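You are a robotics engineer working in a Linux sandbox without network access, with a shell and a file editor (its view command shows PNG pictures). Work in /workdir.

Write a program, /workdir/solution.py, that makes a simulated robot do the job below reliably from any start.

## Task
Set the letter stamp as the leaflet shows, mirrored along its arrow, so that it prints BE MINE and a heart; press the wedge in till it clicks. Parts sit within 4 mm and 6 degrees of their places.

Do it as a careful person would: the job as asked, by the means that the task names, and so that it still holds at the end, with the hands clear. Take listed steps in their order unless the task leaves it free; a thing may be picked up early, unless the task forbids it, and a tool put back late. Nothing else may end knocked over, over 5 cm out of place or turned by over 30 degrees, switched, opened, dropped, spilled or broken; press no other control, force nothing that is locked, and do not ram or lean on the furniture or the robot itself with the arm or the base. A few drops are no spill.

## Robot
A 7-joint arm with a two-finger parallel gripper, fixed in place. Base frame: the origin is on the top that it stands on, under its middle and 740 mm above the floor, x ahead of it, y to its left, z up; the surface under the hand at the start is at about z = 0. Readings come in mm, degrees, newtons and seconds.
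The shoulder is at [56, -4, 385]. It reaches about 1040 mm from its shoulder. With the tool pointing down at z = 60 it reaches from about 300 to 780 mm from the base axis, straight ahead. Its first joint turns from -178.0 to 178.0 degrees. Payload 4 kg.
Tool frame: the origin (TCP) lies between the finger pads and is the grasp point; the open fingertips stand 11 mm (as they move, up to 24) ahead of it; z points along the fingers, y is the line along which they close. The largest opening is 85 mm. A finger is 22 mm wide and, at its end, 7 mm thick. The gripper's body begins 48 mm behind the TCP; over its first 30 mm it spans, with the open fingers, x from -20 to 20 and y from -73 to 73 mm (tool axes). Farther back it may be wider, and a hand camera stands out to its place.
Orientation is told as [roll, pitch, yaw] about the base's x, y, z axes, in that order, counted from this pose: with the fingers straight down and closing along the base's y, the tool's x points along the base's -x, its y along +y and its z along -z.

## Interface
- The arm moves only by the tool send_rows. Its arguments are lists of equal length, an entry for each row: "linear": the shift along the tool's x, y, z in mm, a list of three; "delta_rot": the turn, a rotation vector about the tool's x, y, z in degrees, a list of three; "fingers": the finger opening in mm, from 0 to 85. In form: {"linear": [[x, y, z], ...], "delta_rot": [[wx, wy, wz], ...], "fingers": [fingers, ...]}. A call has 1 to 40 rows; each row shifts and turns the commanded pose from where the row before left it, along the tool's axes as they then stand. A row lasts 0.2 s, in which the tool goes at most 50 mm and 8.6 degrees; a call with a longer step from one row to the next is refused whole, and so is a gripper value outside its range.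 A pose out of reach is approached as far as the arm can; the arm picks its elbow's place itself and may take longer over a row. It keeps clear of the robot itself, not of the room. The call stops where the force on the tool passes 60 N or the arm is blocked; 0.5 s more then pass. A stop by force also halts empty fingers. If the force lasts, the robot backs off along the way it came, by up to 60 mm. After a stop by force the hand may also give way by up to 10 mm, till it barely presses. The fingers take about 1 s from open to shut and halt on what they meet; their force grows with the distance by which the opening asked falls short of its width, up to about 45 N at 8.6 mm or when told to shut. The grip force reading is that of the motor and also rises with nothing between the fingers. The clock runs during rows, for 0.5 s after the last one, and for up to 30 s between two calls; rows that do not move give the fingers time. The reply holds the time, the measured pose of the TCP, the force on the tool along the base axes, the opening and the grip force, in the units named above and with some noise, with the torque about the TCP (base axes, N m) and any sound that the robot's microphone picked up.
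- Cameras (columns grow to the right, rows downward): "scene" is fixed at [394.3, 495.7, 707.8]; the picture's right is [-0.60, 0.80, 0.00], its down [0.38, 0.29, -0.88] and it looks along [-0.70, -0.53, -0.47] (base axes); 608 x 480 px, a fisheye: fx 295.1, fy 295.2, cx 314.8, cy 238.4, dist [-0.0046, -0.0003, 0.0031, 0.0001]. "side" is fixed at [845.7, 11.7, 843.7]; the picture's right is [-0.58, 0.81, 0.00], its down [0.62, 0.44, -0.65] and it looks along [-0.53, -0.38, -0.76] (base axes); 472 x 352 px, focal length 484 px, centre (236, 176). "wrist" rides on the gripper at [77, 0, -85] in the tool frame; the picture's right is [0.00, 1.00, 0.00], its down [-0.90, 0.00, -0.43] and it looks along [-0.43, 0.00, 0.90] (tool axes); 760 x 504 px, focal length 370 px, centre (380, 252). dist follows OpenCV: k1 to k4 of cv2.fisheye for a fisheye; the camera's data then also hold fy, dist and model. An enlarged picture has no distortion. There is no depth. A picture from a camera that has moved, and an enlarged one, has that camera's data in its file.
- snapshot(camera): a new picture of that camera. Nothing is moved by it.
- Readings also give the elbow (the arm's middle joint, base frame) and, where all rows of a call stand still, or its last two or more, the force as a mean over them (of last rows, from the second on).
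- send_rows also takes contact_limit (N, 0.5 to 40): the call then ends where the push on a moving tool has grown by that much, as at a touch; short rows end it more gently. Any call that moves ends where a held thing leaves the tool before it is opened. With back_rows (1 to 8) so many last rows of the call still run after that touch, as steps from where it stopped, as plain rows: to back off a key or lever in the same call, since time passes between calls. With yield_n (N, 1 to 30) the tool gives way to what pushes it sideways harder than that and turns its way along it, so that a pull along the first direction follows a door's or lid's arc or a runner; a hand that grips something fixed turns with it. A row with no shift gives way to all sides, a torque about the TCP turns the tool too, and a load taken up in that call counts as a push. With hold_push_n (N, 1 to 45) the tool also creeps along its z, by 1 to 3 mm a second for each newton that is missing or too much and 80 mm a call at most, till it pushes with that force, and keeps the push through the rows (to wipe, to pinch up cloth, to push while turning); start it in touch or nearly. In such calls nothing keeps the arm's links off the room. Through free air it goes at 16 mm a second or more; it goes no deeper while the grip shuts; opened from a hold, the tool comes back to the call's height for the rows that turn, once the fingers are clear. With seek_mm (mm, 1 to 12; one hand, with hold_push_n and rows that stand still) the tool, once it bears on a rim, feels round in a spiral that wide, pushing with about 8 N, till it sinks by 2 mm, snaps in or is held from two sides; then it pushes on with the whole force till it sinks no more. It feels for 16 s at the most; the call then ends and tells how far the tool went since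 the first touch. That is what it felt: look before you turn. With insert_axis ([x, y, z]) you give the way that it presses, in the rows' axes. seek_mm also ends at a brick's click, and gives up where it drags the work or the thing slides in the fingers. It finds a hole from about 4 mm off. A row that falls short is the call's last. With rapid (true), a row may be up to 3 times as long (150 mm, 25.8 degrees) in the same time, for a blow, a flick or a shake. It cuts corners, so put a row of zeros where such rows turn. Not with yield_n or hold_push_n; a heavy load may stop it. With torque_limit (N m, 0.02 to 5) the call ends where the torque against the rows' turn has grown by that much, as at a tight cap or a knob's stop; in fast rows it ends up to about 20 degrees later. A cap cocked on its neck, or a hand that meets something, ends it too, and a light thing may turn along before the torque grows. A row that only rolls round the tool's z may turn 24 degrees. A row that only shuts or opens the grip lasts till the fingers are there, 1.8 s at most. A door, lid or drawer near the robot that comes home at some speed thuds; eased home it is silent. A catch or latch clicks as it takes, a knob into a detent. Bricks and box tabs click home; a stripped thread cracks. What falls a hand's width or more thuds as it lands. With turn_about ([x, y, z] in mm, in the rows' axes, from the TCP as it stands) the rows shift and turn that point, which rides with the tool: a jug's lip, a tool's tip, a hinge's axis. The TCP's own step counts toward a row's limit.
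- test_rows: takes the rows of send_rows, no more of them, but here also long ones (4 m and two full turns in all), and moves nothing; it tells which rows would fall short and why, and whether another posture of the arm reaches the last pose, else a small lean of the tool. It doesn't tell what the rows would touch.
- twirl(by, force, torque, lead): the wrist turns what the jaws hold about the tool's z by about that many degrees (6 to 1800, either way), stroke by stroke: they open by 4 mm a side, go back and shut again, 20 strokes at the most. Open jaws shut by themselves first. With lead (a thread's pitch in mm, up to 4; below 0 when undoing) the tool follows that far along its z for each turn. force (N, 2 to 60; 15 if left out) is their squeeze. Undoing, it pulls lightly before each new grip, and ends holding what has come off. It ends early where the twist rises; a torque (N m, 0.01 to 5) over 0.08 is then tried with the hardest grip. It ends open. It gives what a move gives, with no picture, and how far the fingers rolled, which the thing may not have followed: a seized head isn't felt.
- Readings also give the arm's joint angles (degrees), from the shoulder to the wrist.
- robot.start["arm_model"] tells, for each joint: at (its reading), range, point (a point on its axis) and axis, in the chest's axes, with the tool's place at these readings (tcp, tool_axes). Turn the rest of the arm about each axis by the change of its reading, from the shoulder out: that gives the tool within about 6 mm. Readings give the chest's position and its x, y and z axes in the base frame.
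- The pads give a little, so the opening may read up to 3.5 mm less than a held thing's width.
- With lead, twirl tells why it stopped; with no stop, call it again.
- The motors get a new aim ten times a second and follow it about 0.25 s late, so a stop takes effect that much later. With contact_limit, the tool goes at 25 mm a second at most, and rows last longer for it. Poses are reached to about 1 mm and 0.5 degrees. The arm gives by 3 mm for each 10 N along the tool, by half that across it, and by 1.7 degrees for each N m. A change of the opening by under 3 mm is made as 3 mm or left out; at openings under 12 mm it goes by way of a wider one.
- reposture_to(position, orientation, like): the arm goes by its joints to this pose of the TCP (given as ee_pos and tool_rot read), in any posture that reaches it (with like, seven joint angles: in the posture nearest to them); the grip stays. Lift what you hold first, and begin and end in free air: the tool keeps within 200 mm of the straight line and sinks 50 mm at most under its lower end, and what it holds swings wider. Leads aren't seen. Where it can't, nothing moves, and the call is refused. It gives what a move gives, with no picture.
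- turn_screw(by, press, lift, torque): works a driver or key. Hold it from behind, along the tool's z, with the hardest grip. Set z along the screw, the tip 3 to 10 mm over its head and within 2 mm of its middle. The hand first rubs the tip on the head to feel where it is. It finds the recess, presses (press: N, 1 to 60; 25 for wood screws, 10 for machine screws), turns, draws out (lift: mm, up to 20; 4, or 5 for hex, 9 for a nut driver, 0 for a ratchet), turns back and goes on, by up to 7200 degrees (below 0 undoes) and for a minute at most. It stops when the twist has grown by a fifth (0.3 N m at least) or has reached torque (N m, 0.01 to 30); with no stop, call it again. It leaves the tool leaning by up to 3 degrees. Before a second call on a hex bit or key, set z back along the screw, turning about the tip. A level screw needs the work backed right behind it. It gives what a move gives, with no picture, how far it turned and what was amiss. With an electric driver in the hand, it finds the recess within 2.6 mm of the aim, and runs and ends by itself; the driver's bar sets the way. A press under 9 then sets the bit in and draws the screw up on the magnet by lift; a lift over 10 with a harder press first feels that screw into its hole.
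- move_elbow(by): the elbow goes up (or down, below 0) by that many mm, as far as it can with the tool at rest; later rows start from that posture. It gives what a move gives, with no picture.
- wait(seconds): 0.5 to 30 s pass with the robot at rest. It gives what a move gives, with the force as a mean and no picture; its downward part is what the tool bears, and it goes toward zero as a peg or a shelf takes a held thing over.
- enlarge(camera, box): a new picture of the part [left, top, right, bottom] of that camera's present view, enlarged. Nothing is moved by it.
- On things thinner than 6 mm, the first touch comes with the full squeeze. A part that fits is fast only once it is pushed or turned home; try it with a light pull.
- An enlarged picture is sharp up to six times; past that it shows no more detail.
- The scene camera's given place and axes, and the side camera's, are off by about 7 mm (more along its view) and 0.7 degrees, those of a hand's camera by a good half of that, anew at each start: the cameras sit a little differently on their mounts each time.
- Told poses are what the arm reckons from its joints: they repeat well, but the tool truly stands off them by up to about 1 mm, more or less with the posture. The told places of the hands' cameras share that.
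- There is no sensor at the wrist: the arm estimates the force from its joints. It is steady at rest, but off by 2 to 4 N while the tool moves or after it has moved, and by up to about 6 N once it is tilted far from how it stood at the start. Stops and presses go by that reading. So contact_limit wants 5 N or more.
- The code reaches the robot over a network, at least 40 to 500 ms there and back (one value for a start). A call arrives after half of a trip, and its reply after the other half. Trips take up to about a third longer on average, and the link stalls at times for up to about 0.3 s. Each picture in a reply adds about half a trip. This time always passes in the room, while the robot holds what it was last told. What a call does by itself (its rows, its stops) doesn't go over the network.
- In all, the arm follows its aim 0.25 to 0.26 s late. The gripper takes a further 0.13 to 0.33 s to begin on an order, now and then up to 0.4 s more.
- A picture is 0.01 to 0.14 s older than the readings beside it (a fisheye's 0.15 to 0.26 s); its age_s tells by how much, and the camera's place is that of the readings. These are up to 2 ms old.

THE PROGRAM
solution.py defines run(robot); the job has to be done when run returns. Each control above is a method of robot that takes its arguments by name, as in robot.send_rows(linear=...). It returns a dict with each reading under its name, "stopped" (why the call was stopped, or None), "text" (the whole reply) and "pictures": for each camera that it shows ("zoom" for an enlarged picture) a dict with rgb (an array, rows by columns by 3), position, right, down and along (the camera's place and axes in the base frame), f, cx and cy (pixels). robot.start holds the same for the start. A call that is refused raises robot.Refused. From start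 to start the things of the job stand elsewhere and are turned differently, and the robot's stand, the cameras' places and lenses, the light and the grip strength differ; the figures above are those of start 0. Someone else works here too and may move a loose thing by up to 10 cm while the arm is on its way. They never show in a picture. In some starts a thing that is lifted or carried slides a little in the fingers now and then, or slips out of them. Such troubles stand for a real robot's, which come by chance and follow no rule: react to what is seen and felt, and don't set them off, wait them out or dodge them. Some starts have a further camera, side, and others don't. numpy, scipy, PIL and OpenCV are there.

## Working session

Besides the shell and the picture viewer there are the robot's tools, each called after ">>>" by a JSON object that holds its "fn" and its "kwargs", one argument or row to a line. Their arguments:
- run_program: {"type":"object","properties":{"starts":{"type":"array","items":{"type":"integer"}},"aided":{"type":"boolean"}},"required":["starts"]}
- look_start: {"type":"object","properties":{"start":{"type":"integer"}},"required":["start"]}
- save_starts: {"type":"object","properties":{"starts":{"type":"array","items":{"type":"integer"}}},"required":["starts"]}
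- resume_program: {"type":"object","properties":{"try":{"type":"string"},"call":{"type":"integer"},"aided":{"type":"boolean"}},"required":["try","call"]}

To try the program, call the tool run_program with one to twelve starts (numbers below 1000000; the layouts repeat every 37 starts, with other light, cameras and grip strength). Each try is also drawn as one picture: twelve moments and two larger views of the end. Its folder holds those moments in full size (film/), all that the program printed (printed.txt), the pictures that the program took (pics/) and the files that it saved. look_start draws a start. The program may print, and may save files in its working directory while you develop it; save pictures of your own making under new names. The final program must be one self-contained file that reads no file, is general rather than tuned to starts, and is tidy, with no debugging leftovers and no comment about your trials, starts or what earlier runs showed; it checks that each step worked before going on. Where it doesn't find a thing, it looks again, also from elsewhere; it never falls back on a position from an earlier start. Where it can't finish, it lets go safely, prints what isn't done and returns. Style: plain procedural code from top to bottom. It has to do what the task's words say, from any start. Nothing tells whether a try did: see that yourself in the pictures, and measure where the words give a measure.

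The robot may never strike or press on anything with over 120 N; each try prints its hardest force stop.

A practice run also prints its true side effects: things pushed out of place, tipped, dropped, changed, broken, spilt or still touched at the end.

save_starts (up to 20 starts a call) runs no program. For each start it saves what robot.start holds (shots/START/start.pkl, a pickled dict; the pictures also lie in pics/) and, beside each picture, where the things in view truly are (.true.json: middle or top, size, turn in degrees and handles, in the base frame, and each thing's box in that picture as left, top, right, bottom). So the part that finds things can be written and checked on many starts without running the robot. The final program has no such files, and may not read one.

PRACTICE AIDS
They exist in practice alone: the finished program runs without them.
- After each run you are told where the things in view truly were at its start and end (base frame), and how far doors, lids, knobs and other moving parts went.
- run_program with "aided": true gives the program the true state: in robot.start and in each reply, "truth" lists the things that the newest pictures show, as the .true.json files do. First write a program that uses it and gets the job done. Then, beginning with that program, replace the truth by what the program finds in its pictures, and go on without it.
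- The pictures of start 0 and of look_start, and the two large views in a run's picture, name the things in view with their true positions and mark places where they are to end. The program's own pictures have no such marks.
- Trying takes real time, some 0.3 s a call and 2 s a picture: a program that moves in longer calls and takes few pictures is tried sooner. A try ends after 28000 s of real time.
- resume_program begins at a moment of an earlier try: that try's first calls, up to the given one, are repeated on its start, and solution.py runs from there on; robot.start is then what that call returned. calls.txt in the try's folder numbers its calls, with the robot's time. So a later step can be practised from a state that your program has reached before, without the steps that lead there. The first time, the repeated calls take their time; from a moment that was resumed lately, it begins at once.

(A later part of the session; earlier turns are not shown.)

```bash
cd /workdir && cat src/c_see.py
```

```text
# -------------------------------------------------------------------------------------- pictures

def make_view(job, picture):
    """A picture's logarithms, with the camera's pose and the boxes of what the hand hides."""
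    told = job["tool"] @ CAMERA
    logs = np.log(cv2.GaussianBlur(picture["rgb"].astype(np.float32), (0, 0), 0.8) + 8)
    hand = hand_boxes(job["reply"]["opening"], pose=job["tool"])
    if job["held"]:
        hand.append(part_box(job["held"]["kind"], job["tool"] @ job["held"]["in_hand"], 2))
    return {"told": told, "eye": told @ job["mount"], "f": picture["f"],
            "centre": np.array([picture["cx"], picture["cy"]]) - 0.5,
            "logs": logs + job["balance"],
            "hand": [(pose, half + 1.5) for pose, half in hand[:1] + hand[4:]]}


def snapshot(job):
    return make_view(job, job["robot"].snapshot(camera="wrist")["pictures"]["wrist"])


def close_up(job, point, radius):
    """An enlarged picture of what lies within the radius round a point."""
    ray = carry(inv(job["tool"] @ CAMERA @ job["mount"]), point)
    size = np.array(PICTURE)
    half = size / 2 * np.clip(2 * CAMERA_F * radius / ray[2] / size[1], 0.17, 1)
    middle = np.clip(size / 2 + CAMERA_F * ray[:2] / ray[2], half, size - half)
    corners = [int(round(value)) for value in (*(middle - half), *(middle + half))]
    return make_view(job, job["robot"].enlarge(camera="wrist", box=corners)["pictures"]["zoom"])


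def project(view, points):
    rays = (points - view["eye"][:3, 3]) @ view["eye"][:3, :3]
    return rays[..., :2] / np.maximum(rays[..., 2:], 1) * view["f"] + view["centre"]


def ground_points(view, pixels, z):
    """Where the rays through the pixels come down to the height z."""
    rays = np.insert((pixels - view["centre"]) / view["f"], 2, 1, axis=-1) @ view["eye"][:3, :3].T
    eye = view["eye"][:3, 3]
    return eye + rays * (z - eye[2]) / np.minimum(rays[..., 2:], -0.05)


def silhouette(view, boxes):
    """A map of the picture that tells where one of the boxes is seen."""
    pixels = np.dstack(np.meshgrid(*(np.arange(0, size, 4) for size in PICTURE))) + 1.5
    points = ground_points(view, pixels, 0).reshape(-1, 3)
    covered = hidden(view["eye"][:3, 3], points, boxes).reshape(pixels.shape[:2])
    return cv2.resize(np.float32(covered), PICTURE) > 0.5


def sample(view, layer, points):
    """What a map of the picture holds at rows of points; 0 outside the picture."""
    return cv2.remap(layer, project(view, points).astype(np.float32), None, cv2.INTER_LINEAR)


def hues(view):
    """The logarithms of red over green and of green over blue."""
    logs = cv2.GaussianBlur(view["logs"], (0, 0), 1)
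    return logs[..., 0] - logs[..., 1], logs[..., 1] - logs[..., 2]


def greenness(view):
    """A map that tells, from -1 to 1, where the picture has the board's colour."""
    return np.clip((-0.1 - hues(view)[0]) / 0.04, -1, 1)


def open_green(view):
    """Like greenness, but 0 where the hand is in the way."""
    return greenness(view) * ~silhouette(view, view["hand"])


def find_edges(edges, view, pose, reach):
    """For the model's visible edge points: the way across, how far the edge is, how clear it is."""
    eye = view["eye"][:3, 3]
    points = carry(pose, edges["points"])
    rays = unit(points - eye)
    facing = np.einsum("nij,nj->ni", edges["normals"], rays @ pose[:3, :3]) < -0.12
    seen = facing.sum(1) >= edges["needed"]
    half = np.array(PICTURE) / 2
    seen &= (np.abs(project(view, points) - half) < half - 4).all(1)
    seen[seen] = ~hidden(eye, points[seen], view["hand"] + view.get("screens", []))
    points, along = points[seen], edges["directions"][seen] @ pose[:3, :3].T
    across = unit(np.cross(rays[seen], along))
    if not len(points):
        return points, across, np.zeros(0), np.zeros(0)
    pitch = max(norm(pose[:3, 3] - eye) / view["f"], reach / 12)
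    offsets = np.arange(-int(reach / pitch) - 4, int(reach / pitch) + 5) * pitch
    middles = project(view, points)
    sideways, lengthways = (project(view, points + way) - middles for way in (across, along))
    pixels = (middles[:, None, None] + sideways[:, None, None] * offsets[:, None, None]
              + lengthways[:, None, None] * np.linspace(-0.7, 0.7, 5)[:, None])
    profiles = cv2.remap(view["logs"], pixels.reshape(len(points), -1, 2).astype(np.float32), None,
                         cv2.INTER_LINEAR, borderMode=cv2.BORDER_REPLICATE)
    profiles = profiles.reshape(len(points), -1, 5, 3).mean(2)
    slopes = 2.5 * norm(gaussian_filter1d(profiles, 1, axis=1, order=1, mode="nearest"), axis=2)
    peaks = (slopes[:, 1:-1] >= slopes[:, :-2]) & (slopes[:, 1:-1] >= slopes[:, 2:])
    merit = peaks * np.minimum(slopes[:, 1:-1], 0.25) * np.exp(-(offsets[1:-1] / reach) ** 2)
    best = merit.argmax(1) + 1
    before, peak, after = (slopes[np.arange(len(points)), best + i] for i in (-1, 0, 1))
    fraction = np.clip(0.5 * (before - after) / np.minimum(before - 2 * peak + after, -1e-9), -1, 1)
    return points, across, offsets[best] + pitch * fraction, np.clip((peak - 0.03) / 0.1, 0, 1)


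def align(edges, views, pose, reaches, freedom):
    """Draws a pose onto the edges in the views, within the freedom of its shifts and turns.

    Each view may be off by a little, and by more along its ray, where only the model's size tells.
    Returns the pose and the share of its edges that were found.
    """
    size = np.ptp(edges["points"], axis=0).max()
    rays = [(pose[:3, 3] - view["eye"][:3, 3]) * 0.6 / size for view in views]
    slacks = [np.column_stack([0.3 * np.eye(3), ray]) for ray in rays]
    stiffness = np.r_[freedom, np.ones(4 * len(views))] ** -2.0
    state = np.zeros(len(stiffness))
    for reach in reaches:
        blocks, gaps, weights = [], [], []
        for i, (view, slack) in enumerate(zip(views, slacks)):
            own = slice(6 + 4 * i, 10 + 4 * i)
            seen = nudged(pose, state[:6] + np.r_[slack @ state[own], 0, 0, 0])
            points, across, gap, weight = find_edges(edges, view, seen, reach)
            block = np.zeros((len(points), len(state)))
            block[:, :3], block[:, own] = across, across @ slack
            block[:, 3:6] = np.radians(np.cross(points - seen[:3, 3], across))
            blocks.append(block)
            gaps.append(gap)
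            weights.append(weight)
        slopes, gaps, weights = np.vstack(blocks), np.concatenate(gaps), np.concatenate(weights)
        step = np.zeros(len(state))
        for width in (0.6, 0.6, 0.4, 0.3, 0.3):
            trust = weights / (1 + ((gaps - slopes @ step) / (reach * width)) ** 2) ** 2
            weighted = slopes.T * trust / (0.5 * reach) ** 2
            step = np.linalg.solve(weighted @ slopes + np.diag(stiffness),
                                   weighted @ gaps - stiffness * state)
        state += step
    found = weights * np.exp(-((gaps - slopes @ step) / (0.5 * reach)) ** 2)
    return nudged(pose, state[:6]), found.sum() / max(len(found), 20)


def viewpoint(point, distance, rotation, ahead, aside):
    """The tool's pose from which the camera sees the point at these angles from the fingers."""
    ray = rotation[:3, :3] @ unit(np.append(np.tan(np.radians([-ahead, aside])), 1))
    return frame(rotation[:3, :3], point - distance * ray - rotation[:3, :3] @ CAMERA_PLACE), ray


def bearing(job, point):
    """The angle by which the arm has to swing to face the point."""
    offset = point[:2] - job["shoulder"][:2]
    return np.degrees(np.arctan2(offset[1], offset[0]))


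def patch(pose, half_x, half_y):
    """Nine points over a rectangle round the pose."""
    return carry(pose, list(itertools.product((-half_x, 0, half_x), (-half_y, 0, half_y), [0])))


def in_view(job, tool, points):
    """Tells for each point whether the camera sees it above the fingers, with the tool so."""
    right, down, ahead = carry(inv(tool @ CAMERA @ job["mount"]), points).T
    return (np.abs(right) < 0.95 * ahead) & (np.abs(down + 0.23 * ahead) < 0.41 * ahead)


def face(job, point, distance, earlier=(), slant=30, side=None, area=None):
    """Takes the camera to where it sees the point, slanted by about that much from the vertical.

    As far as it can, it looks from another direction than the earlier views did, from the given
    side, and so that the points of the area are in view too.
    """
    mend_posture(job)
    others = [unit(point - view["eye"][:3, 3]) for view in earlier]
    options = []
    for lean, spin in itertools.product((0, -20, 20, -40, -60), range(40, 321, 20)):
        rotation = turn(z=bearing(job, point)) @ turn(y=lean) @ turn(z=spin) @ DOWN
        effort = abs(lean) / 20 + apart(job["aim"], rotation)[1] / 50
        for ahead, aside in itertools.product((5, 16, 27), (-28, -14, 0, 14, 28)):
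            pose, ray = viewpoint(point, distance, rotation, ahead, aside)
            spread = min([np.degrees(np.arccos(min(ray @ other, 1))) for other in others] + [55])
            cost = (effort + norm(pose[:3, 3] - job["aim"][:3, 3]) / 200 - spread / 4
                    + abs(np.degrees(np.arccos(-ray[2])) - slant) / 6)
            if side is not None:
                cost += 30 * max(ray @ side, -0.8)
            if area is not None:
                cost -= 3 * in_view(job, pose, area).sum()
            options.append((cost + 2 * whim(job), pose))
    hand, room = hand_boxes(job["reply"]["opening"]), room_boxes(job)
    poses = (pose for _, pose in sorted(options, key=lambda option: option[0])
             if 70 < pose[2, 3] < 340 and reachable(job, [pose])
             and clearance([pose], hand, room) > 15
             and not hidden((pose @ CAMERA)[:3, 3], point[None], tall_boxes(job))[0])
    for pose in itertools.islice(poses, 10):
        if route(job, pose):
            travel(job, pose)
            return
        job["stuck"] = True
    raise OutOfSight("there is no place to look from")


# --------------------------------------------------------------------- the holder and the leaflet

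def level_grid(pose, reach, cell, z):
    """A square grid of points round the pose, at the height z."""
    steps = np.arange(-reach, reach + 1, cell)
    xs, ys = np.meshgrid(steps, steps)
    return carry(pose, np.dstack([xs, ys, np.full(xs.shape, z)]))


def best_rectangle(evidence, grid, half_x, half_y):
    """The pose of the rectangle that holds the most evidence, and the mean evidence within it."""
    middle = len(grid) // 2
    cells = int(np.hypot(half_x, half_y) / norm(grid[0, 1] - grid[0, 0])) + 1
    window = grid[middle - cells:middle + cells + 1, middle - cells:middle + cells + 1]
    best = (-1, None)
    for yaw in range(0, 180, 3):
        local = np.abs(carry(turn(z=-yaw), window - grid[middle, middle]))
        kernel = np.float32((local[..., 0] < half_x) & (local[..., 1] < half_y))
        means = cv2.filter2D(evidence, -1, kernel / kernel.sum(), borderType=cv2.BORDER_CONSTANT)
        if means.max() > best[0]:
            best = means.max(), shift(*grid.reshape(-1, 3)[means.argmax(), :2]) @ turn(z=yaw)
    return best[1], best[0]


def balance_colours(job, view):
    """Sets the camera's gains so that the board has its own green."""
    red, yellow = hues(view)
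    green = (red < -0.09) & (view["logs"][..., 1] > 4) & ~silhouette(view, view["hand"])
    if green.mean() > 0.03:
        gains = np.float32([BOARD_HUES[0] - np.median(red[green]), 0,
                            np.median(yellow[green]) - BOARD_HUES[1]])
        job["balance"] = job["balance"] + gains
        view["logs"] += gains


def find_board(job):
    """Finds the green board from high up, and returns a view of all of it."""
    raise_elbow(job)
    send(job, [shift(z=max(0, 320 - job["aim"][2, 3])) @ job["aim"]])
    grid = level_grid(np.eye(4), 1300, 10, BOARD_TOP)
    evidence = np.zeros(grid.shape[:2], np.float32)
    for look in range(12):
        view = snapshot(job)
        balance_colours(job, view)
        evidence = 0.8 * evidence + sample(view, open_green(view), grid)
        board, share = best_rectangle(np.clip(evidence, -1, 1), grid, BOARD_X, BOARD_Y)
        if look and share > 0.55 and in_view(job, job["tool"], patch(board, 130, 80)).all():
            job["board"] = board
            return view
        if share > 0.05:
            face(job, board[:3, 3], 415, slant=12, area=patch(board, 260, 120))
        else:
            turned = [nudged(job["aim"], np.array([0, 0, 0, 0, 0, spin])) for spin in (85, 150)]
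            travel(job, turned[0] if reachable(job, turned[:1]) else turned[1])
    raise Setback("the green board is not to be seen")


def find_holder(job, view):
    """Finds the holder on the board, and which way round it lies."""
    grid = level_grid(job["board"], 360, 3, HOLDER_TOP - 5)
    local = np.abs(carry(inv(job["board"]), grid))
    on_board = (local[..., 0] < BOARD_X - 10) & (local[..., 1] < BOARD_Y - 10)
    evidence = np.where(on_board, -sample(view, open_green(view), grid), -0.5)
    rough, share = best_rectangle(np.float32(evidence), grid, HOLDER_X, HOLDER_Y)
    if share < 0.6:
        raise Setback("the holder is not to be seen")
    rough = align(HOLDER_EDGES, [view], rough, (8, 6, 4, 3, 2), (10, 10, 5, 0.5, 0.5, 10))[0]
    brightness = []
    for pose in (rough, rough @ turn(z=180)):
        shaft = carry(pose, [[(x, ARROW[4][1], HOLDER_TOP) for x in range(64, 88, 2)]])
        brightness.append(sample(view, view["logs"], shaft).mean())
    if abs(brightness[0] - brightness[1]) < 0.15:
        raise Setback("the holder's arrow is not to be seen")
    job["holder"] = shift(*rough[:2, 3]) @ turn(z=yaw_of(rough) + 180 * np.argmax(brightness))
    if job["holder"][:3, 0] @ job["board"][:3, 0] < 0:
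        job["board"] = job["board"] @ turn(z=180)
    if "leaflet" not in job:
        job["leaflet"], job["leaflet_width"] = job["board"] @ shift(y=BOARD_Y), 500


def fit_holder(view, guess):
    """The holder's pose as one view shows it, and the share of its edges that were found."""
    best = (guess, 0)
    offsets = itertools.product((0, -10, 10, -20, 20), (0, -8, 8, -16, 16), (0, -8, 8))
    for offset in sorted(offsets, key=norm):
        level = (10, 10, 10, 0.01, 0.01, 3)
        pose = align(HOLDER_EDGES, [view], guess @ shift(*offset), (8, 6, 4, 3, 2), level)[0]
        fit = align(HOLDER_EDGES, [view], pose, (2, 1.5, 1, 0.8), (3, 3, 3, 1, 1, 1))
        best = max(best, fit, key=lambda entry: entry[1])
        if best[1] > 0.85:
            break
    return best


def solve_mount(holder, sightings):
    """The camera's mount and the holder's pose that agree best with the sightings."""
    def poses_of(values):
        return (shift(*values[:3]) @ turn(*values[3:6]),
                holder @ shift(*values[6:9]) @ turn(z=values[9]))

    def misfit(values):
        mount, pose = poses_of(values)
        errors = [values[:3] / 4, values[3:6] / 0.4, [pose[2, 3] / 0.3]]
        for told, relative in sightings:
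            top = shift(z=HOLDER_TOP)
            between = inv(pose @ top) @ told @ mount @ relative @ top
            errors += [between[:3, 3] / 0.3, turn_of(between) / (0.4, 0.2, 0.1)]
        return np.concatenate(errors)

    result = least_squares(misfit, np.zeros(10), loss="cauchy", f_scale=3)
    if np.percentile(np.abs(result.fun), 80) > 2.5:
        raise Setback("the views of the holder do not agree")
    return poses_of(result.x)


def calibrate(job):
    """Finds how the camera sits on its mount, by looking at the holder from all round."""
    middle = carry(job["holder"], (0, 0, HOLDER_TOP))
    stations = [(45, 0), (112, -22), (112, 22), (180, 0), (248, -22), (248, 22), (315, 0)]
    if job["reply"]["joint angles"][6] > 0:
        stations.reverse()
    sightings = []
    for spin, aside in stations:
        pose = viewpoint(middle, 215, turn(z=bearing(job, middle) + spin) @ DOWN, 17, aside)[0]
        if not reachable(job, [pose]) or not route(job, pose):
            continue
        travel(job, pose)
        view = close_up(job, middle, 100)
        seen, found = fit_holder(view, job["holder"])
        if found > 0.72:
            sightings.append((view["told"], inv(view["eye"]) @ seen))
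    if len(sightings) < 4:
        raise Setback("the holder was not seen from enough sides")
    job["mount"], job["holder"] = solve_mount(job["holder"], sightings)


def align_outline(corners, views, layers, pose, reaches):
    """Draws a level pose onto the borders in the views' maps."""
    edges = sample_edges([(start, end, [UP, UP]) for start, end in zip(corners, corners[1:])], 8)
    views = [dict(view, logs=cv2.merge([0.1 * layer] * 3)) for view, layer in zip(views, layers)]
    return align(edges, views, pose, reaches, (20, 20, 0.01, 0.01, 0.01, 5))[0]


def measure_board(job, views):
    """Corrects the board's pose by its rim."""
    rim = [(x * BOARD_X, y * BOARD_Y, BOARD_TOP)
           for x, y in ((-1, -1), (1, -1), (1, 1), (-1, 1), (-1, -1))]
    greens = [greenness(view) for view in views]
    job["board"] = align_outline(rim, views, greens, job["board"], (20, 12, 6, 3))


def find_leaflet(job, views):
    """Finds the foot of the leaflet, where its white margin meets the table."""
    lean = turn(x=LEAFLET_LEAN)
    foot = np.linspace(-LEAFLET_X + 5, LEAFLET_X - 5, 24)
    paper = [(x, 6, 0) for x in foot]
    table = [(x, -6, 0) for x in foot]
    for side, height in itertools.product((-1, 1), np.linspace(8, 70, 8)):
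        paper.append((side * (LEAFLET_X - 6), height, 0))
        table.append((side * (LEAFLET_X + 6), height, 0))
    points = carry(lean, paper + table)
    signs = np.repeat([1, -1], len(paper)) / len(paper)
    shifts = np.array(list(itertools.product(range(-260, 261, 4), range(120, 261, 3), [0])))
    whites = [np.clip((0.2 - np.abs(hues(view)).sum(0)) / 0.1, -1, 1) for view in views]
    layers = [white * ~silhouette(view, view["hand"]) for view, white in zip(views, whites)]
    best = (0.5, None)
    for yaw in range(-12, 13):
        placed = carry(job["board"], carry(turn(z=yaw), points) + shifts[:, None])
        seen = sum(sample(view, layer, placed) for view, layer in zip(views, layers))
        scores = np.clip(seen / 2, -1, 1) @ signs
        if scores.max() > best[0]:
            best = scores.max(), job["board"] @ shift(*shifts[scores.argmax()]) @ turn(z=yaw)
    if best[1] is None:
        raise Setback("the leaflet is not to be seen")
    rim = carry(lean, [(x * LEAFLET_X, y, 0) for x, y in ((-1, 80), (-1, 1), (1, 1), (1, 80))])
    job["leaflet"] = align_outline(rim, views, whites, best[1], (8, 5, 3))
    job["leaflet_width"] = LEAFLET_X + 2


def overview(job):
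    """Views of the whole board and of what lies round it, as far as nothing stands over it."""
    views = []
    for x, y in ((-260, 120), (0, 120), (260, 120), (260, -110), (0, -110), (-260, -110)):
        for share in (1, 0.8, 0.6):
            middle = job["board"] @ shift(x * share, y * share)
            try:
                face(job, middle[:3, 3], 390, slant=15, area=patch(middle, 170, 115))
            except OutOfSight:
                continue
            views.append(snapshot(job))
            break
    if len(views) < 4:
        raise Setback("too little of the board is to be seen")
    return views


def find_bearings(job):
    """Finds the board, the holder and the leaflet, and how the camera sits."""
    for name in ("holder", "leaflet"):
        job.pop(name, None)
    find_holder(job, find_board(job))
    views = overview(job)
    find_leaflet(job, views)
    calibrate(job)
    for view in views:
        view["eye"] = view["told"] @ job["mount"]
    measure_board(job, views)
    find_leaflet(job, views)
    return views
```

```bash
cd /workdir && cat src/d_parts.py
```

```text
# ------------------------------------------------------------------------------------- the parts

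def glyph_points(kind, step):
    """Those points of a grid over a part's face that lie on its raised letter."""
    width, height, depth = SIZES[kind]
    xs, ys = (np.arange(-size / 2 + step / 2, size / 2, step) for size in (width, height))
    points = np.array([(x, y, depth / 2) for x in xs for y in ys])
    rings = [np.float32(ring) for ring in GLYPHS.get(kind, [])]
    inside = [sum(cv2.pointPolygonTest(ring, (x, y), False) >= 0 for ring in rings) == 1
              for x, y, _ in points]
    return points[inside]


def part_model(kind):
    """A part's corners, its edges, points spread over its body and points on its raised letter."""
    x, y, z = np.array(SIZES[kind]) / 2
    levels = [(-z, x, y), (z - RELIEF * (kind in GLYPHS), x, y)]
    if kind == "wedge":
        levels = [(-z, 4, 9), (0, x, y), (z, x, y)]
    faces, edges = solid(levels)
    skin, normals, hollow = [], [], []
    for a, b, c, d in faces:
        across, along = (max(2, round(norm(side) / 4)) for side in (b - a, d - a))
        for u, v in itertools.product((np.arange(across) + 0.5) / across,
                                      (np.arange(along) + 0.5) / along):
            skin.append((a + (b - a) * u) * (1 - v) + (d + (c - d) * u) * v)
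            normals.append(np.cross(c - a, d - b) / 2 / across / along)
    for ring in GLYPHS.get(kind, []):
        edges += outline(ring, z)
        for start, end in zip(ring[-1:] + ring, ring):
            wall = unit(np.array([end[1] - start[1], start[0] - end[0], 0]))
            hollow.append(((*start, z - RELIEF), (*end, z - RELIEF), [wall, UP]))
    model = {"corners": np.unique(faces.reshape(-1, 3), axis=0), "skin": np.array(skin),
             "areas": np.array(normals), "edges": sample_edges(edges, 2, hollow)}
    if kind in GLYPHS:
        model["ink"] = {step: glyph_points(kind, step) for step in (1.7, 0.6)}
    return model


MODELS = {kind: part_model(kind) for kind in SIZES}
RESTS = [turn(), turn(y=90), turn(y=-90), turn(x=90), turn(x=-90), turn(x=180)]


def unlike_table(view, table):
    """How much each pixel differs from the table round about; 1 is just beyond its grain."""
    layers = np.dstack([*hues(view), cv2.GaussianBlur(view["logs"][..., 1], (0, 0), 1)])
    typical = np.median(layers[table][::7], axis=0)
    scale = np.float32([400, 400, 100])
    filled = np.where(table[..., None], layers - typical, 0) * scale + 128
    shrink = min(0.25, view["eye"][2, 3] / view["f"] / 4)
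    small = cv2.resize(filled, None, fx=shrink, fy=shrink, interpolation=cv2.INTER_AREA)
    usual = cv2.medianBlur(np.uint8(np.clip(np.round(small), 0, 255)), 21)
    change = layers - typical - (cv2.resize(np.float32(usual), PICTURE) - 128) / scale
    return norm(change[..., :2], axis=2) / 0.08 + np.abs(change[..., 2]) / 0.55


def add_evidence(job, view, point=None, screens=()):
    """Adds maps to a view that tell, from -1 to 1, where it shows parts other than the screens."""
    red, yellow = hues(view)
    green = greenness(view)
    view["screens"] = list(screens)
    known = ~silhouette(view, view["hand"] + view["screens"] + tall_boxes(job))
    board = silhouette(view, [board_box(job, 2)])
    rim = board & ~silhouette(view, [board_box(job, -2, BOARD_TOP - 0.1)])
    table = known & ~board & (green < 0)
    if point is not None:
        table &= ~silhouette(view, [box(shift(*point), *[(-20, 20)] * 3)])
    body = np.where(rim, np.minimum(-green, 0), -green)
    if table.mean() > 0.01:
        unlike = np.clip(2 * (unlike_table(view, table) - 1), -1, 1)
        body = np.where(board, body, np.minimum(body, unlike))
    coloured = np.clip((red + yellow - 0.17) / 0.08, -1, 1)
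    body = np.where(silhouette(view, holder_boxes(job["holder"], 2)), coloured, body)
    ink = np.clip((red - yellow - 0.33) / 0.1, -1, 1)
    gold = np.clip((yellow - 0.5) / 0.1, -1, 1)
    wooden = np.clip((yellow - red - 0.04) / 0.05, -1, 1)
    maps = {"ink": ink, "any": np.maximum.reduce([body, ink, gold]),
            "letter": np.maximum(np.minimum(body, 0.6 + 0.4 * wooden), ink),
            "spacer": np.minimum.reduce([body, -ink, -gold, 0.4 - 0.6 * wooden]),
            "wedge": np.minimum.reduce([np.maximum(body, gold), wooden, 0.7 + 0.3 * gold])}
    view["maps"] = {name: np.float32(layer * known) for name, layer in maps.items()}


def covers(kind, views, poses, step=1.7):
    """How much of the evidence each pose covers, in square mm as the views see it."""
    model, total = MODELS[kind], 0
    layers = [(model["skin"], model["areas"], "letter" if kind in GLYPHS else kind)]
    if kind in GLYPHS:
        ink = model["ink"][step]
        layers.append((ink, np.tile((0, 0, 3 * step ** 2), (len(ink), 1)), "ink"))
    for view in views:
        local = inv(view["eye"]) @ poses
        eyes = -np.einsum("nji,nj->ni", local[:, :3, :3], local[:, :3, 3])
        nearness = (view["distance"] / norm(eyes, axis=1)) ** 2 / norm(eyes, axis=1)
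        lens = np.diag([view["f"], view["f"], 1.0])
        lens[:2, 2] = view["centre"]
        cameras = np.float32(lens @ local[:, :3])
        for points, areas, name in layers:
            u, v, depth = (cameras[:, i, :3] @ np.float32(points.T) + cameras[:, i, 3:]
                           for i in range(3))
            values = cv2.remap(view["maps"][name], u / depth, v / depth, cv2.INTER_LINEAR)
            facing = np.maximum(eyes @ areas.T - (areas * points).sum(1), 0)
            total = total + (values * facing).sum(1) * nearness
    return total / len(views)


def ground_under(job, point):
    """The height of the table, the board or the holder's floor under a point."""
    if (np.abs(carry(inv(job["holder"]), point))[:2] < (HOLDER_X, HOLDER_Y)).all():
        return CHANNEL_FLOOR
    return BOARD_TOP * (np.abs(carry(inv(job["board"]), point))[:2] < (BOARD_X, BOARD_Y)).all()


def rested(kind, pose, ground):
    """The pose, raised or lowered till the part's lowest corner is at the ground's height."""
    return shift(z=ground - carry(pose, MODELS[kind]["corners"])[:, 2].min()) @ pose


def climb(job, kind, views, poses, plan):
    """Improves the poses by random trials; the plan gives the trials' size and how many go on."""
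    scores = covers(kind, views, poses)
    for size, keep in plan:
        order = np.argsort(-scores)[:keep]
        poses, scores = poses[order], scores[order]
        count = max(8, 200 // len(poses))
        steps = job["random"].normal(size=(len(poses) * count, 6)) * size * (1, 1, 0.7, 3.5, 3.5, 4)
        steps[::2, 3:5] = 0
        steps *= job["random"].uniform(0.2, 1, (len(steps), 1))
        trials = nudged(np.repeat(poses, count, axis=0), steps)
        results = covers(kind, views, trials).reshape(-1, count)
        better = results.max(1) > scores
        winners = (results.argmax(1) + count * np.arange(len(poses)))[better]
        poses[better], scores[better] = trials[winners], results.max(1)[better]
    order = np.argsort(-scores)
    return poses[order], scores[order]


def recognise(job, views, point):
    """What part lies near the point: fits of the kinds to the views, the best one first."""
    for view in views:
        view["distance"] = norm(view["eye"][:3, 3] - point)
    ground, trials = ground_under(job, point), []
    for kind in SIZES:
        seeds = [rested(kind, shift(*point) @ turn(z=yaw) @ rest, ground)
                 for rest in RESTS for yaw in range(0, 360, 20)]
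        plan = [(4, 108)] * 3 + [(3, 60)] * 3 + [(2, 30)] * 4
        trials.append((kind, *climb(job, kind, views, np.array(seeds), plan)))
    most = max(scores[0] for _, _, scores in trials)
    fits = []
    for kind, poses, scores in trials:
        if scores[0] < 0.75 * most:
            continue
        poses, scores = climb(job, kind, views, poses, [(1.5, 24)] * 3 + [(0.8, 16)] * 4)
        tried = []
        for pose, score in zip(poses, scores):
            if len(tried) < 6 and score > 0.8 * most and all(apart(pose, t)[1] > 15 for t in tried):
                tried.append(pose)
                pose, found = align(MODELS[kind]["edges"], views, pose, (2.5, 2, 1.5, 1, 0.7, 0.6),
                                    (3, 3, 3, 10, 10, 10))
                cover = covers(kind, views, pose[None], 0.6)[0]
                fits.append({"kind": kind, "pose": pose, "found": found, "cover": cover,
                             "merit": found + 1.5 * cover / max(most, 100)})
    return sorted(fits, key=lambda fit: -fit["merit"])


def strange_spots(job, views):
    """The places at which the views show something that is no known part."""
    xs, ys = np.meshgrid(np.arange(-440, 441, 2), np.arange(-240, 261, 2))
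    grid = carry(job["board"], np.dstack([xs, ys, np.full(xs.shape, 15)]))
    screens = [part_box(part["kind"], part["pose"], 4) for part in job["parts"]]
    for clip in ((9, 17), (-17, -9)):
        screens.append(box(job["holder"], (-CHANNEL_X - 2, -77), clip, (0, HOLDER_TOP + 1)))
    total, weight = 0, 0.3
    for view in views:
        add_evidence(job, view, screens=screens)
        steep = unit(view["eye"][:3, 3] - grid)[..., 2] > 0.6
        evidence = sample(view, view["maps"]["any"], grid) * steep
        total, weight = total + evidence, weight + np.abs(evidence)
    strength = cv2.GaussianBlur(np.maximum(total / weight, 0), (0, 0), 3)
    spots = []
    while strength.max() > 0.3:
        spots.append(grid.reshape(-1, 3)[strength.argmax()])
        strength[norm(grid - spots[-1], axis=2) < 28] = 0
    return spots


def levelled(job, kind, pose):
    """The pose, set exactly level if the part lies flat on what is under it."""
    flat = rested(kind, squared(pose, UP), ground_under(job, pose[:3, 3]))
    distance, angle = apart(pose, flat)
    return flat if distance < 1.5 and angle < 2.5 else pose


def forget(job, part):
    job["parts"] = [other for other in job["parts"] if other is not part]


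def doubt(job, part):
    """Drops a part from the list, and notes that its place needs a new look."""
    forget(job, part)
    job["doubts"].append(part["pose"][:3, 3])


def screens_for(job, part=None):
    """The boxes of all known parts but the given one."""
    return [part_box(other["kind"], other["pose"]) for other in job["parts"] if other is not part]


def fit_level(job, part, views, guess):
    """A part's pose on the level of the guess, and the share of its edges that were found."""
    views = [dict(view, screens=screens_for(job, part)) for view in views]
    edges, level = MODELS[part["kind"]]["edges"], (4, 4, 0.01, 0.01, 0.01, 8)
    reaches = (3, 2, 1.5, 1, 0.7, 0.6)
    return max((align(edges, views, guess, some, level) for some in (reaches, reaches[3:])),
               key=lambda fit: fit[1])


def refit(job, part, views):
    """Corrects a part's pose by the views; tells whether it is still there."""
    pose, found = fit_level(job, part, views, part["pose"])
    if found > 0.45:
        part["pose"] = pose
    return found > 0.36


def examine(job, point):
    """Looks closely at a place and takes note of the part that lies there, if there is one."""
    views, side = [], None
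    job["examined"].append(point)
    for count in range(1, 5):
        face(job, point, 200, views if side is None else (), 30 if side is None else 50, side)
        views.append(close_up(job, point, 42))
        for part in loose_parts(job):
            near = norm(part["pose"][:2, 3] - point[:2]) < 35
            if count == 1 and near and not refit(job, part, views):
                forget(job, part)
        add_evidence(job, views[-1], point, screens_for(job))
        around = point + np.array([list(itertools.product(range(-12, 13, 3), repeat=3))])
        if count < 3 and (sample(views[-1], views[-1]["maps"]["any"], around) > 0).mean() < 0.1:
            return
        if count == 1:
            continue
        fits = recognise(job, views, point)
        if not fits or fits[0]["cover"] < 150:
            return
        best = fits[0]
        point, normal = best["pose"][:3, 3], best["pose"][:3, 2]
        shown = max(unit(view["eye"][:3, 3] - point) @ normal for view in views)
        sure = best["kind"] not in GLYPHS or shown > 0.5
        if sure and best["found"] > 0.55 or side is not None:
            break
        side = None if sure or normal[2] < -0.5 else normal
    if best["found"] > 0.45:
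        pose = levelled(job, best["kind"], best["pose"])
        job["parts"].append({"kind": best["kind"], "pose": pose, "sure": sure})


def still_there(job, part, views):
    """Tells whether wide views leave a part where it was; it counts as there if they miss it."""
    middle = part["pose"][:3, 3]
    points = carry(part["pose"], MODELS[part["kind"]]["skin"] * 0.7)[None]
    evidence = [sample(view, view["maps"]["any"], points).mean() for view in views
                if unit(view["eye"][:3, 3] - middle)[2] > 0.6]
    return sum(evidence) > -0.4 or max(evidence) > 0.2


def take_stock(job, views, near=None):
    """Brings the list of parts up to date with wide views; tells whether the hand has moved."""
    for view in views:
        add_evidence(job, view)
    for part in loose_parts(job):
        if not still_there(job, part, views):
            forget(job, part)
    spots, moved = strange_spots(job, views), False
    if near is not None:
        spots = [spot for spot in spots if norm(spot[:2] - near[:2]) < 90]
    while spots:
        spots.sort(key=lambda spot: -norm(spot - job["aim"][:3, 3]))
        spot = spots.pop()
        known = [part_box(part["kind"], part["pose"], 3) for part in job["parts"]]
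        if hidden(spot + (0, 0, 100), spot[None] - (0, 0, 15), known)[0]:
            continue
        if all(norm(spot[:2] - point[:2]) > 12 for point in job["examined"]):
            moved = True
            set_fingers(job, 85)
            try:
                examine(job, spot)
            except OutOfSight:
                continue
    return moved


def look_round(job, point):
    """Takes stock anew round a point."""
    set_fingers(job, 85)
    job["checked"] &= ground_under(job, point) != CHANNEL_FLOOR
    job["examined"] = [other for other in job["examined"] if norm(other[:2] - point[:2]) > 130]
    face(job, point, 330, slant=15, area=patch(shift(*point), 90, 90))
    take_stock(job, [snapshot(job)])
```

```bash
cd /workdir && sed -n 1,340p src/e_handle.py
```

```text
# ------------------------------------------------------------------------------ planning the grips

APPROACH = 48
CARRY_HEIGHT = 52
MAKESHIFTS = sorted([*itertools.product((0, -10, 10, -22, 22), (0, -9, 9, -18, 18), [0]),
                     *itertools.product([0], [0], (-12, 12, -19, 19))], key=norm)


def twins(kind):
    """The turns that leave a part looking the same."""
    turns = [turn()]
    if kind in ("I", "spacer", "wedge"):
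        turns.append(turn(z=180))
    if kind == "spacer":
        turns += [turn(x=180), turn(y=180)]
    return turns


def turns_to_go(kind, pose):
    """How many quarter turns a part is from standing face up."""
    upward = abs(pose[2, 2]) if kind == "spacer" else pose[2, 2]
    return 0 if upward > 0.7 else 1 if upward > -0.7 else 2


def place_of(job, index):
    """Where a part belongs, with the row pushed up against the holder's start."""
    width, _, height = SIZES[ORDER[index]]
    free = CHANNEL_X - sum(SIZES[kind][0] for kind in ORDER[:index])
    x = (free - CHANNEL_X) / 2 if ORDER[index] == "wedge" else free - width / 2
    return job["holder"] @ shift(x, 0, CHANNEL_FLOOR + height / 2)


def offset_from(place, part):
    """The part's pose as seen from a place, by the twin that suits it best."""
    return min((inv(place) @ part["pose"] @ twin for twin in twins(part["kind"])),
               key=lambda offset: apart(np.eye(4), offset)[1])


def row_of(job):
    """The parts that sit in their places, from the first one on."""
    row = []
    for index, kind in enumerate(ORDER):
        for part in job["parts"]:
            offset = offset_from(place_of(job, index), part)
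            low = offset[2, 3] < (9 if kind == "wedge" else 1.5)
            if (part["kind"] == kind and low and norm(offset[:2, 3]) < 3.6
                    and apart(np.eye(4), offset)[1] < 5):
                row.append(part)
                break
        else:
            break
    return row


def lifted(kind, pose):
    """The shift that raises a part to the height at which it is carried."""
    return shift(z=max(15, rested(kind, pose, CARRY_HEIGHT)[2, 3] - pose[2, 3]))


def span_of(kind, grip):
    """How wide a part is along the line between the fingers."""
    return np.abs(grip[:3, 1]) @ SIZES[kind]


def opening_for(job, part, pose, grip, width, least=1.2):
    """The opening with which the hand can come to a grip on a part at this pose, or None."""
    tool = pose @ grip
    way = [tool @ shift(z=-back) for back in (0, 12, 30, APPROACH)]
    way.append(lifted(part["kind"], pose) @ tool)
    if not reachable(job, way):
        return None
    room = room_boxes(job, part)
    span = span_of(part["kind"], grip)
    if clearance(way, hand_boxes(span + 6, width - 2), room) <= least:
        return None
    for opening in (span + 16, span + 10):
        if clearance(way, hand_boxes(opening, width - 2), room) > least:
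            return opening
    return span + 6


def setting_plan(job, part, pose):
    """A grip from which the part can go straight into the holder, or None.

    The fingertips end above the rails, and the pads keep back from the part that is set before.
    """
    kind = part["kind"]
    length, width, height = SIZES[kind]
    tip = HOLDER_TOP + 2 - CHANNEL_FLOOR - height / 2
    middle = shift(min(0, length / 2 - PAD - 1), 0, tip + tip_of(width - 1))
    place, options = place_of(job, ORDER.index(kind)), []
    for twin, spin in itertools.product(twins(kind), (0, 180)):
        held = middle @ turn(z=spin) @ DOWN
        if (pose @ twin)[2, 2] < 0.7 or not reachable(job, [place @ held]):
            continue
        opening = opening_for(job, part, pose, twin @ held, width)
        if opening:
            roll = abs(joints_for(job, pose @ twin @ held)[6])
            options.append((roll / 30 - opening, {"grip": twin @ held, "in_hand": inv(held),
                                                  "width": width, "opening": opening}))
    return min(options, key=lambda option: option[0])[1] if options else None


def loose_grips(job, kind, pose, skew, cant, aside):
    """Grips across each level axis of a part, with the way it may be put down; best first.

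    The line between the fingers is off that axis by the skew, off the level by the cant, and
    aside from the part's middle toward a corner.
    """
    axes, top = np.eye(3), np.abs(pose[2, :3]).argmax()
    up = axes[top] * np.sign(pose[2, top])
    options = []
    for axis, sign, tilt in itertools.product({0, 1, 2} - {top}, (1, -1), range(-60, 61, 15)):
        closing, width = axes[axis] * sign, SIZES[kind][axis]
        along = -carry(turn(*closing * tilt), up)
        hand = frame(np.column_stack([np.cross(closing, along), closing, along]))
        hand = turn(*up * skew) @ turn(*np.cross(closing, up) * cant) @ hand
        hand = shift(*-up * width / 2 * np.radians(abs(cant))) @ hand
        for roll in (0, 90, -90):
            if abs(tilt - roll) > 60:
                continue
            new_up = carry(turn(*closing * roll), up)
            rest = frame(np.array([np.cross(closing, new_up), closing, new_up]))
            for depth, side in itertools.product((6, 3, 0, -3, -6), (0, -2, 2, -5, 5, -8, 8)):
                grip = hand @ shift(side + aside, 0, depth - tip_of(width - 1))
                cost = (10 * turns_to_go(kind, rest) - 0.2 * depth + 2 * (depth < -3)
                        + (side / 5) ** 2 + (tilt / 45) ** 2 + ((tilt - roll) / 45) ** 2
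                        + 0.4 * (axis != 1))
                options.append((cost + whim(job), grip, width, rest))
    return [option[1:] for option in sorted(options, key=lambda option: option[0])]


def bite_of(kind, grip, width):
    """How far the pads of a grip reach over the part."""
    pads = box(np.eye(4), (-PAD, PAD), (-width, width), (-14, tip_of(width - 1)))
    return -clearance([grip], [pads], [part_box(kind, np.eye(4))])


def usable_grips(job, part, pose, most, makeshift=MAKESHIFTS[0]):
    """Those loose grips that work here and leave the part within so many turns of face up."""
    kind, floor = part["kind"], [box(np.eye(4), (-500, 500), (-500, 500), (-50, 0))]
    for grip, width, rest in loose_grips(job, kind, pose, *makeshift):
        if (turns_to_go(kind, rest) > most or not reachable(job, [pose @ grip])
                or bite_of(kind, grip, width) < 2.9):
            continue
        rest = rested(kind, rest, 0)
        opening = opening_for(job, part, pose, grip, width, 1.4)
        if opening and clearance([rest @ grip], hand_boxes(width + 10, width - 2), floor) > 1.4:
            yield {"grip": grip, "in_hand": inv(grip), "width": width, "opening": opening,
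                   "rest": rest}


def free_spots(job, part, near):
    """Places on the board with room all round and in easy reach, the handiest first."""
    others = tall_boxes(job) + screens_for(job, part)
    others += holder_boxes(job["holder"], 90 if job["lost"] else 0)
    others += [box(shift(*point), *[(-15, 15)] * 3) for point in job["blocked"]]
    options = []
    for x, y in itertools.product(range(-270, 271, 18), range(-95, 96, 19)):
        spot = carry(job["board"], (x, y, BOARD_TOP))
        room = clearance([shift(*spot)], [box(np.eye(4), (-20, 20), (-20, 20), (0, 30))], others)
        reach = norm(spot[:2] - job["shoulder"][:2])
        if room > 12:
            options.append((norm(spot - near) + 0.5 * norm(spot - job["holder"][:3, 3]) - 12 * room
                            + 2 * max(0, abs(reach - 500) - 60) + 20 * whim(job), spot))
    return [spot for _, spot in sorted(options, key=lambda option: option[0])]


def staging_plan(job, part):
    """A grip and a place to put the part down such that it is then nearer to being set, or None."""
    kind = part["kind"]
    spots = free_spots(job, part, part["pose"][:3, 3])
    plans = (plan for makeshift in MAKESHIFTS
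             for plan in itertools.islice(usable_grips(job, part, part["pose"], 2, makeshift), 12))
    for plan in plans:
        now = yaw_of(part["pose"] @ plan["grip"] @ turn(z=90) @ DOWN)
        then = yaw_of(plan["rest"] @ plan["grip"] @ turn(z=90) @ DOWN)
        turns = turns_to_go(kind, plan["rest"])
        for spot, spin in itertools.product(spots[:24:3], sorted(range(-160, 181, 20), key=abs)):
            stage = shift(*spot) @ turn(z=now - then + spin) @ plan["rest"]
            opening = opening_for(job, part, stage, plan["grip"], plan["width"], 1.3)
            if not opening or opening < plan["width"] + 10:
                continue
            if joints_for(job, stage @ plan["grip"])[5] < 22:
                continue
            if (next(usable_grips(job, part, stage, turns - 1), None) if turns
                    else setting_plan(job, part, stage)):
                return dict(plan, stage=stage)
    return None


# -------------------------------------------------------------------------------------- handling

def lower(job, goal, limit=8):
    """Goes on to a pose gently, till it is there or meets something; returns how far it is off.

    The force reading is rough, so a touch counts only when a second go gets no farther.
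    """
    left = np.inf
    for _ in range(4):
        stopped = send(job, [job["aim"] @ inv(job["tool"]) @ goal], step=4, contact_limit=limit)
        before, left = left, apart(job["tool"], goal)[0]
        if not stopped or left < 2 or left > before - 1.5:
            break
    return left


def pick_up(job, part, plan):
    """Takes the part by the planned grip and lifts it, unless a last look shows something new."""
    kind = part["kind"]
    travel(job, part["pose"] @ plan["grip"] @ shift(z=-APPROACH))
    set_fingers(job, plan["opening"])
    if not refit(job, part, [close_up(job, part["pose"][:3, 3], 30)]):
        doubt(job, part)
        raise Setback(f"the {kind} is no longer where it was")
    if take_stock(job, [snapshot(job)], near=part["pose"][:3, 3]):
        return False
    tool = part["pose"] @ plan["grip"]
    glide(job, [tool @ shift(z=8 - APPROACH)])
    trim(job, tool @ shift(z=8 - APPROACH))
    doubt(job, part)
    job["way_out"] = tool @ shift(z=-APPROACH)
    job["misses"] += 1
    if lower(job, tool) > 3:
        job["barred"].append(tool)
        raise Setback(f"the fingers met something on their way to the {kind}")
    trim(job, tool)
    set_fingers(job, max(0, plan["width"] - 12))
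    if not plan["width"] - 5 < job["reply"]["opening"] < span_of(kind, plan["grip"]) + 3:
        raise Setback(f"the fingers did not get hold of the {kind}")
    job["held"], job["way_out"] = dict(part, in_hand=plan["in_hand"], width=plan["width"]), None
    job["doubts"].pop()
    job["misses"] = 0
    glide(job, [lifted(kind, part["pose"]) @ job["aim"]], step=15)
    return True


def look_in_hand(job):
    """Measures how the held part sits in the fingers; tells whether it could be made out."""
    part, to_hand = job["held"], inv(job["tool"])
    edges = MODELS[part["kind"]]["edges"]
    view = close_up(job, carry(job["tool"], part["in_hand"][:3, 3]), 30)
    view = dict(view, eye=to_hand @ view["eye"],
                hand=[(to_hand @ pose, half) for pose, half in view["hand"][:-1]])
    square = shift(y=-part["in_hand"][1, 3]) @ squared(part["in_hand"], np.array([0, 1, 0]))
    down = -to_hand[:3, 2]
    askew = apart(square, part["in_hand"])[1]
    freedom = (*(0.6 + askew / 10 + 2.5 * np.abs(down)), 0.3 + askew / 2, 10, 0.3 + askew / 2)
    slides = sorted(itertools.product((0, 3, 6, 10), (0, -10, 10, -20, 20, -35, 35)),
                    key=lambda slide: slide[0] + 0.3 * abs(slide[1]))
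    starts, best = [square, part["in_hand"]] if askew > 2 else [square], (None, 0)
    for (drop, pitch), pose in itertools.product(slides, starts):
        guess = nudged(pose, np.r_[drop * down, 0, pitch, 0])
        fit = align(edges, [view], guess, (2.5, 1.5, 1, 0.7, 0.5), freedom)
        best = max(best, fit, key=lambda entry: entry[1])
        if best[1] > 0.65:
            break
    if best[1] > 0.45:
        part["in_hand"] = best[0]
    return best[1] > 0.45


def let_go(job):
    """Opens the fingers a little and draws them back."""
    job["held"], job["way_out"] = None, job["tool"] @ shift(z=-APPROACH)
    set_fingers(job, round(job["reply"]["opening"]) + 10)
    glide(job, [job["aim"] @ shift(z=-12)], step=6, rest=0)
    glide(job, [job["way_out"]], step=20)
    job["way_out"] = None


def put_down(job, stage):
    """Puts the held part down at a pose on the board, and looks at how it lies.

    If it touches too early, another spot has to be tried; there it is let go where it touches.
    """
    part, count = job["held"], len(job["parts"])
    kind, tool, lift = part["kind"], stage @ inv(part["in_hand"]), lifted(part["kind"], stage)
    travel(job, lift @ tool)
    if look_in_hand(job):
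        if opening_for(job, part, stage, inv(part["in_hand"]), part["width"], 0.5):
            tool = stage @ inv(part["in_hand"])
        tool = rested(kind, tool @ part["in_hand"], BOARD_TOP) @ inv(part["in_hand"])
        glide(job, [lift @ tool])
    trim(job, lift @ tool)
    if lower(job, shift(z=-0.6) @ tool) > 10 and "balked" not in part:
        part["balked"] = True
        job["blocked"].append(stage[:3, 3])
        glide(job, [lift @ tool], step=15)
        raise Setback(f"something lies where the {kind} was to be put down")
    job["doubts"].append(stage[:3, 3])
    let_go(job)
    set_fingers(job, 85)
    examine(job, np.append(stage[:2, 3], 18))
    if len(job["parts"]) > count:
        job["parts"][-1]["staged"] = True
        job["doubts"].pop()


def put_aside(job):
    """Puts the held part down on a free spot, flat if it can be, or else as it hangs."""
    part = job["held"]
    pose = job["tool"] @ part["in_hand"]
    hanging, spots = frame(pose[:3, :3]), free_spots(job, None, pose[:3, 3])[:30]
    for rest, spot, spin in itertools.product((squared(hanging, UP), hanging), spots, (0, 60, -60)):
        stage = rested(part["kind"], shift(*spot) @ turn(z=spin) @ rest, BOARD_TOP)
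        if opening_for(job, part, stage, inv(part["in_hand"]), part["width"], 0.1):
            put_down(job, stage)
            return
    if not spots:
        raise Setback("there is no free spot on the board")
    put_down(job, rested(part["kind"], shift(*spots[0]) @ hanging, BOARD_TOP))


def drag(job, part):
    """Draws a part toward free room, with the shut fingertips bearing lightly on its top."""
    kind, pose, axes = part["kind"], part["pose"], frame(job["holder"][:3, :3])
    corners, room = carry(pose, MODELS[kind]["corners"]), room_boxes(job, part)
    top = corners[np.argsort(corners[:, 2])[-4:]].mean(0)
    options = []
    for heading in range(0, 360, 45):
        stroke = shift(*carry(axes @ turn(z=heading), (30, 0, 0)))
        free = clearance([shift(z=6) @ stroke], [part_box(kind, pose)], room) + 4 * whim(job)
        for spin, x, y in itertools.product(range(0, 360, 90), (0, -9, 9), (0, -5, 5)):
            tool = shift(*top) @ axes @ turn(z=spin) @ shift(x, y, tip_of(0)) @ DOWN
            way = [shift(z=30) @ tool, shift(z=-3) @ tool, shift(z=-3) @ stroke @ tool]
            if reachable(job, way) and clearance(way, hand_boxes(0), room) > 1:
                options.append((np.hypot(x, y) / 5 - free, tool, stroke))
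    doubt(job, part)
    if not options:
        return
    _, tool, stroke = min(options, key=lambda option: option[0])
    set_fingers(job, 0)
    travel(job, shift(z=30) @ tool)
    for _ in range(3):
        glide(job, [shift(z=15) @ tool], step=15)
        lower(job, shift(z=-3) @ tool, 6)
        send(job, [shift(z=-1.5) @ job["aim"]])
```

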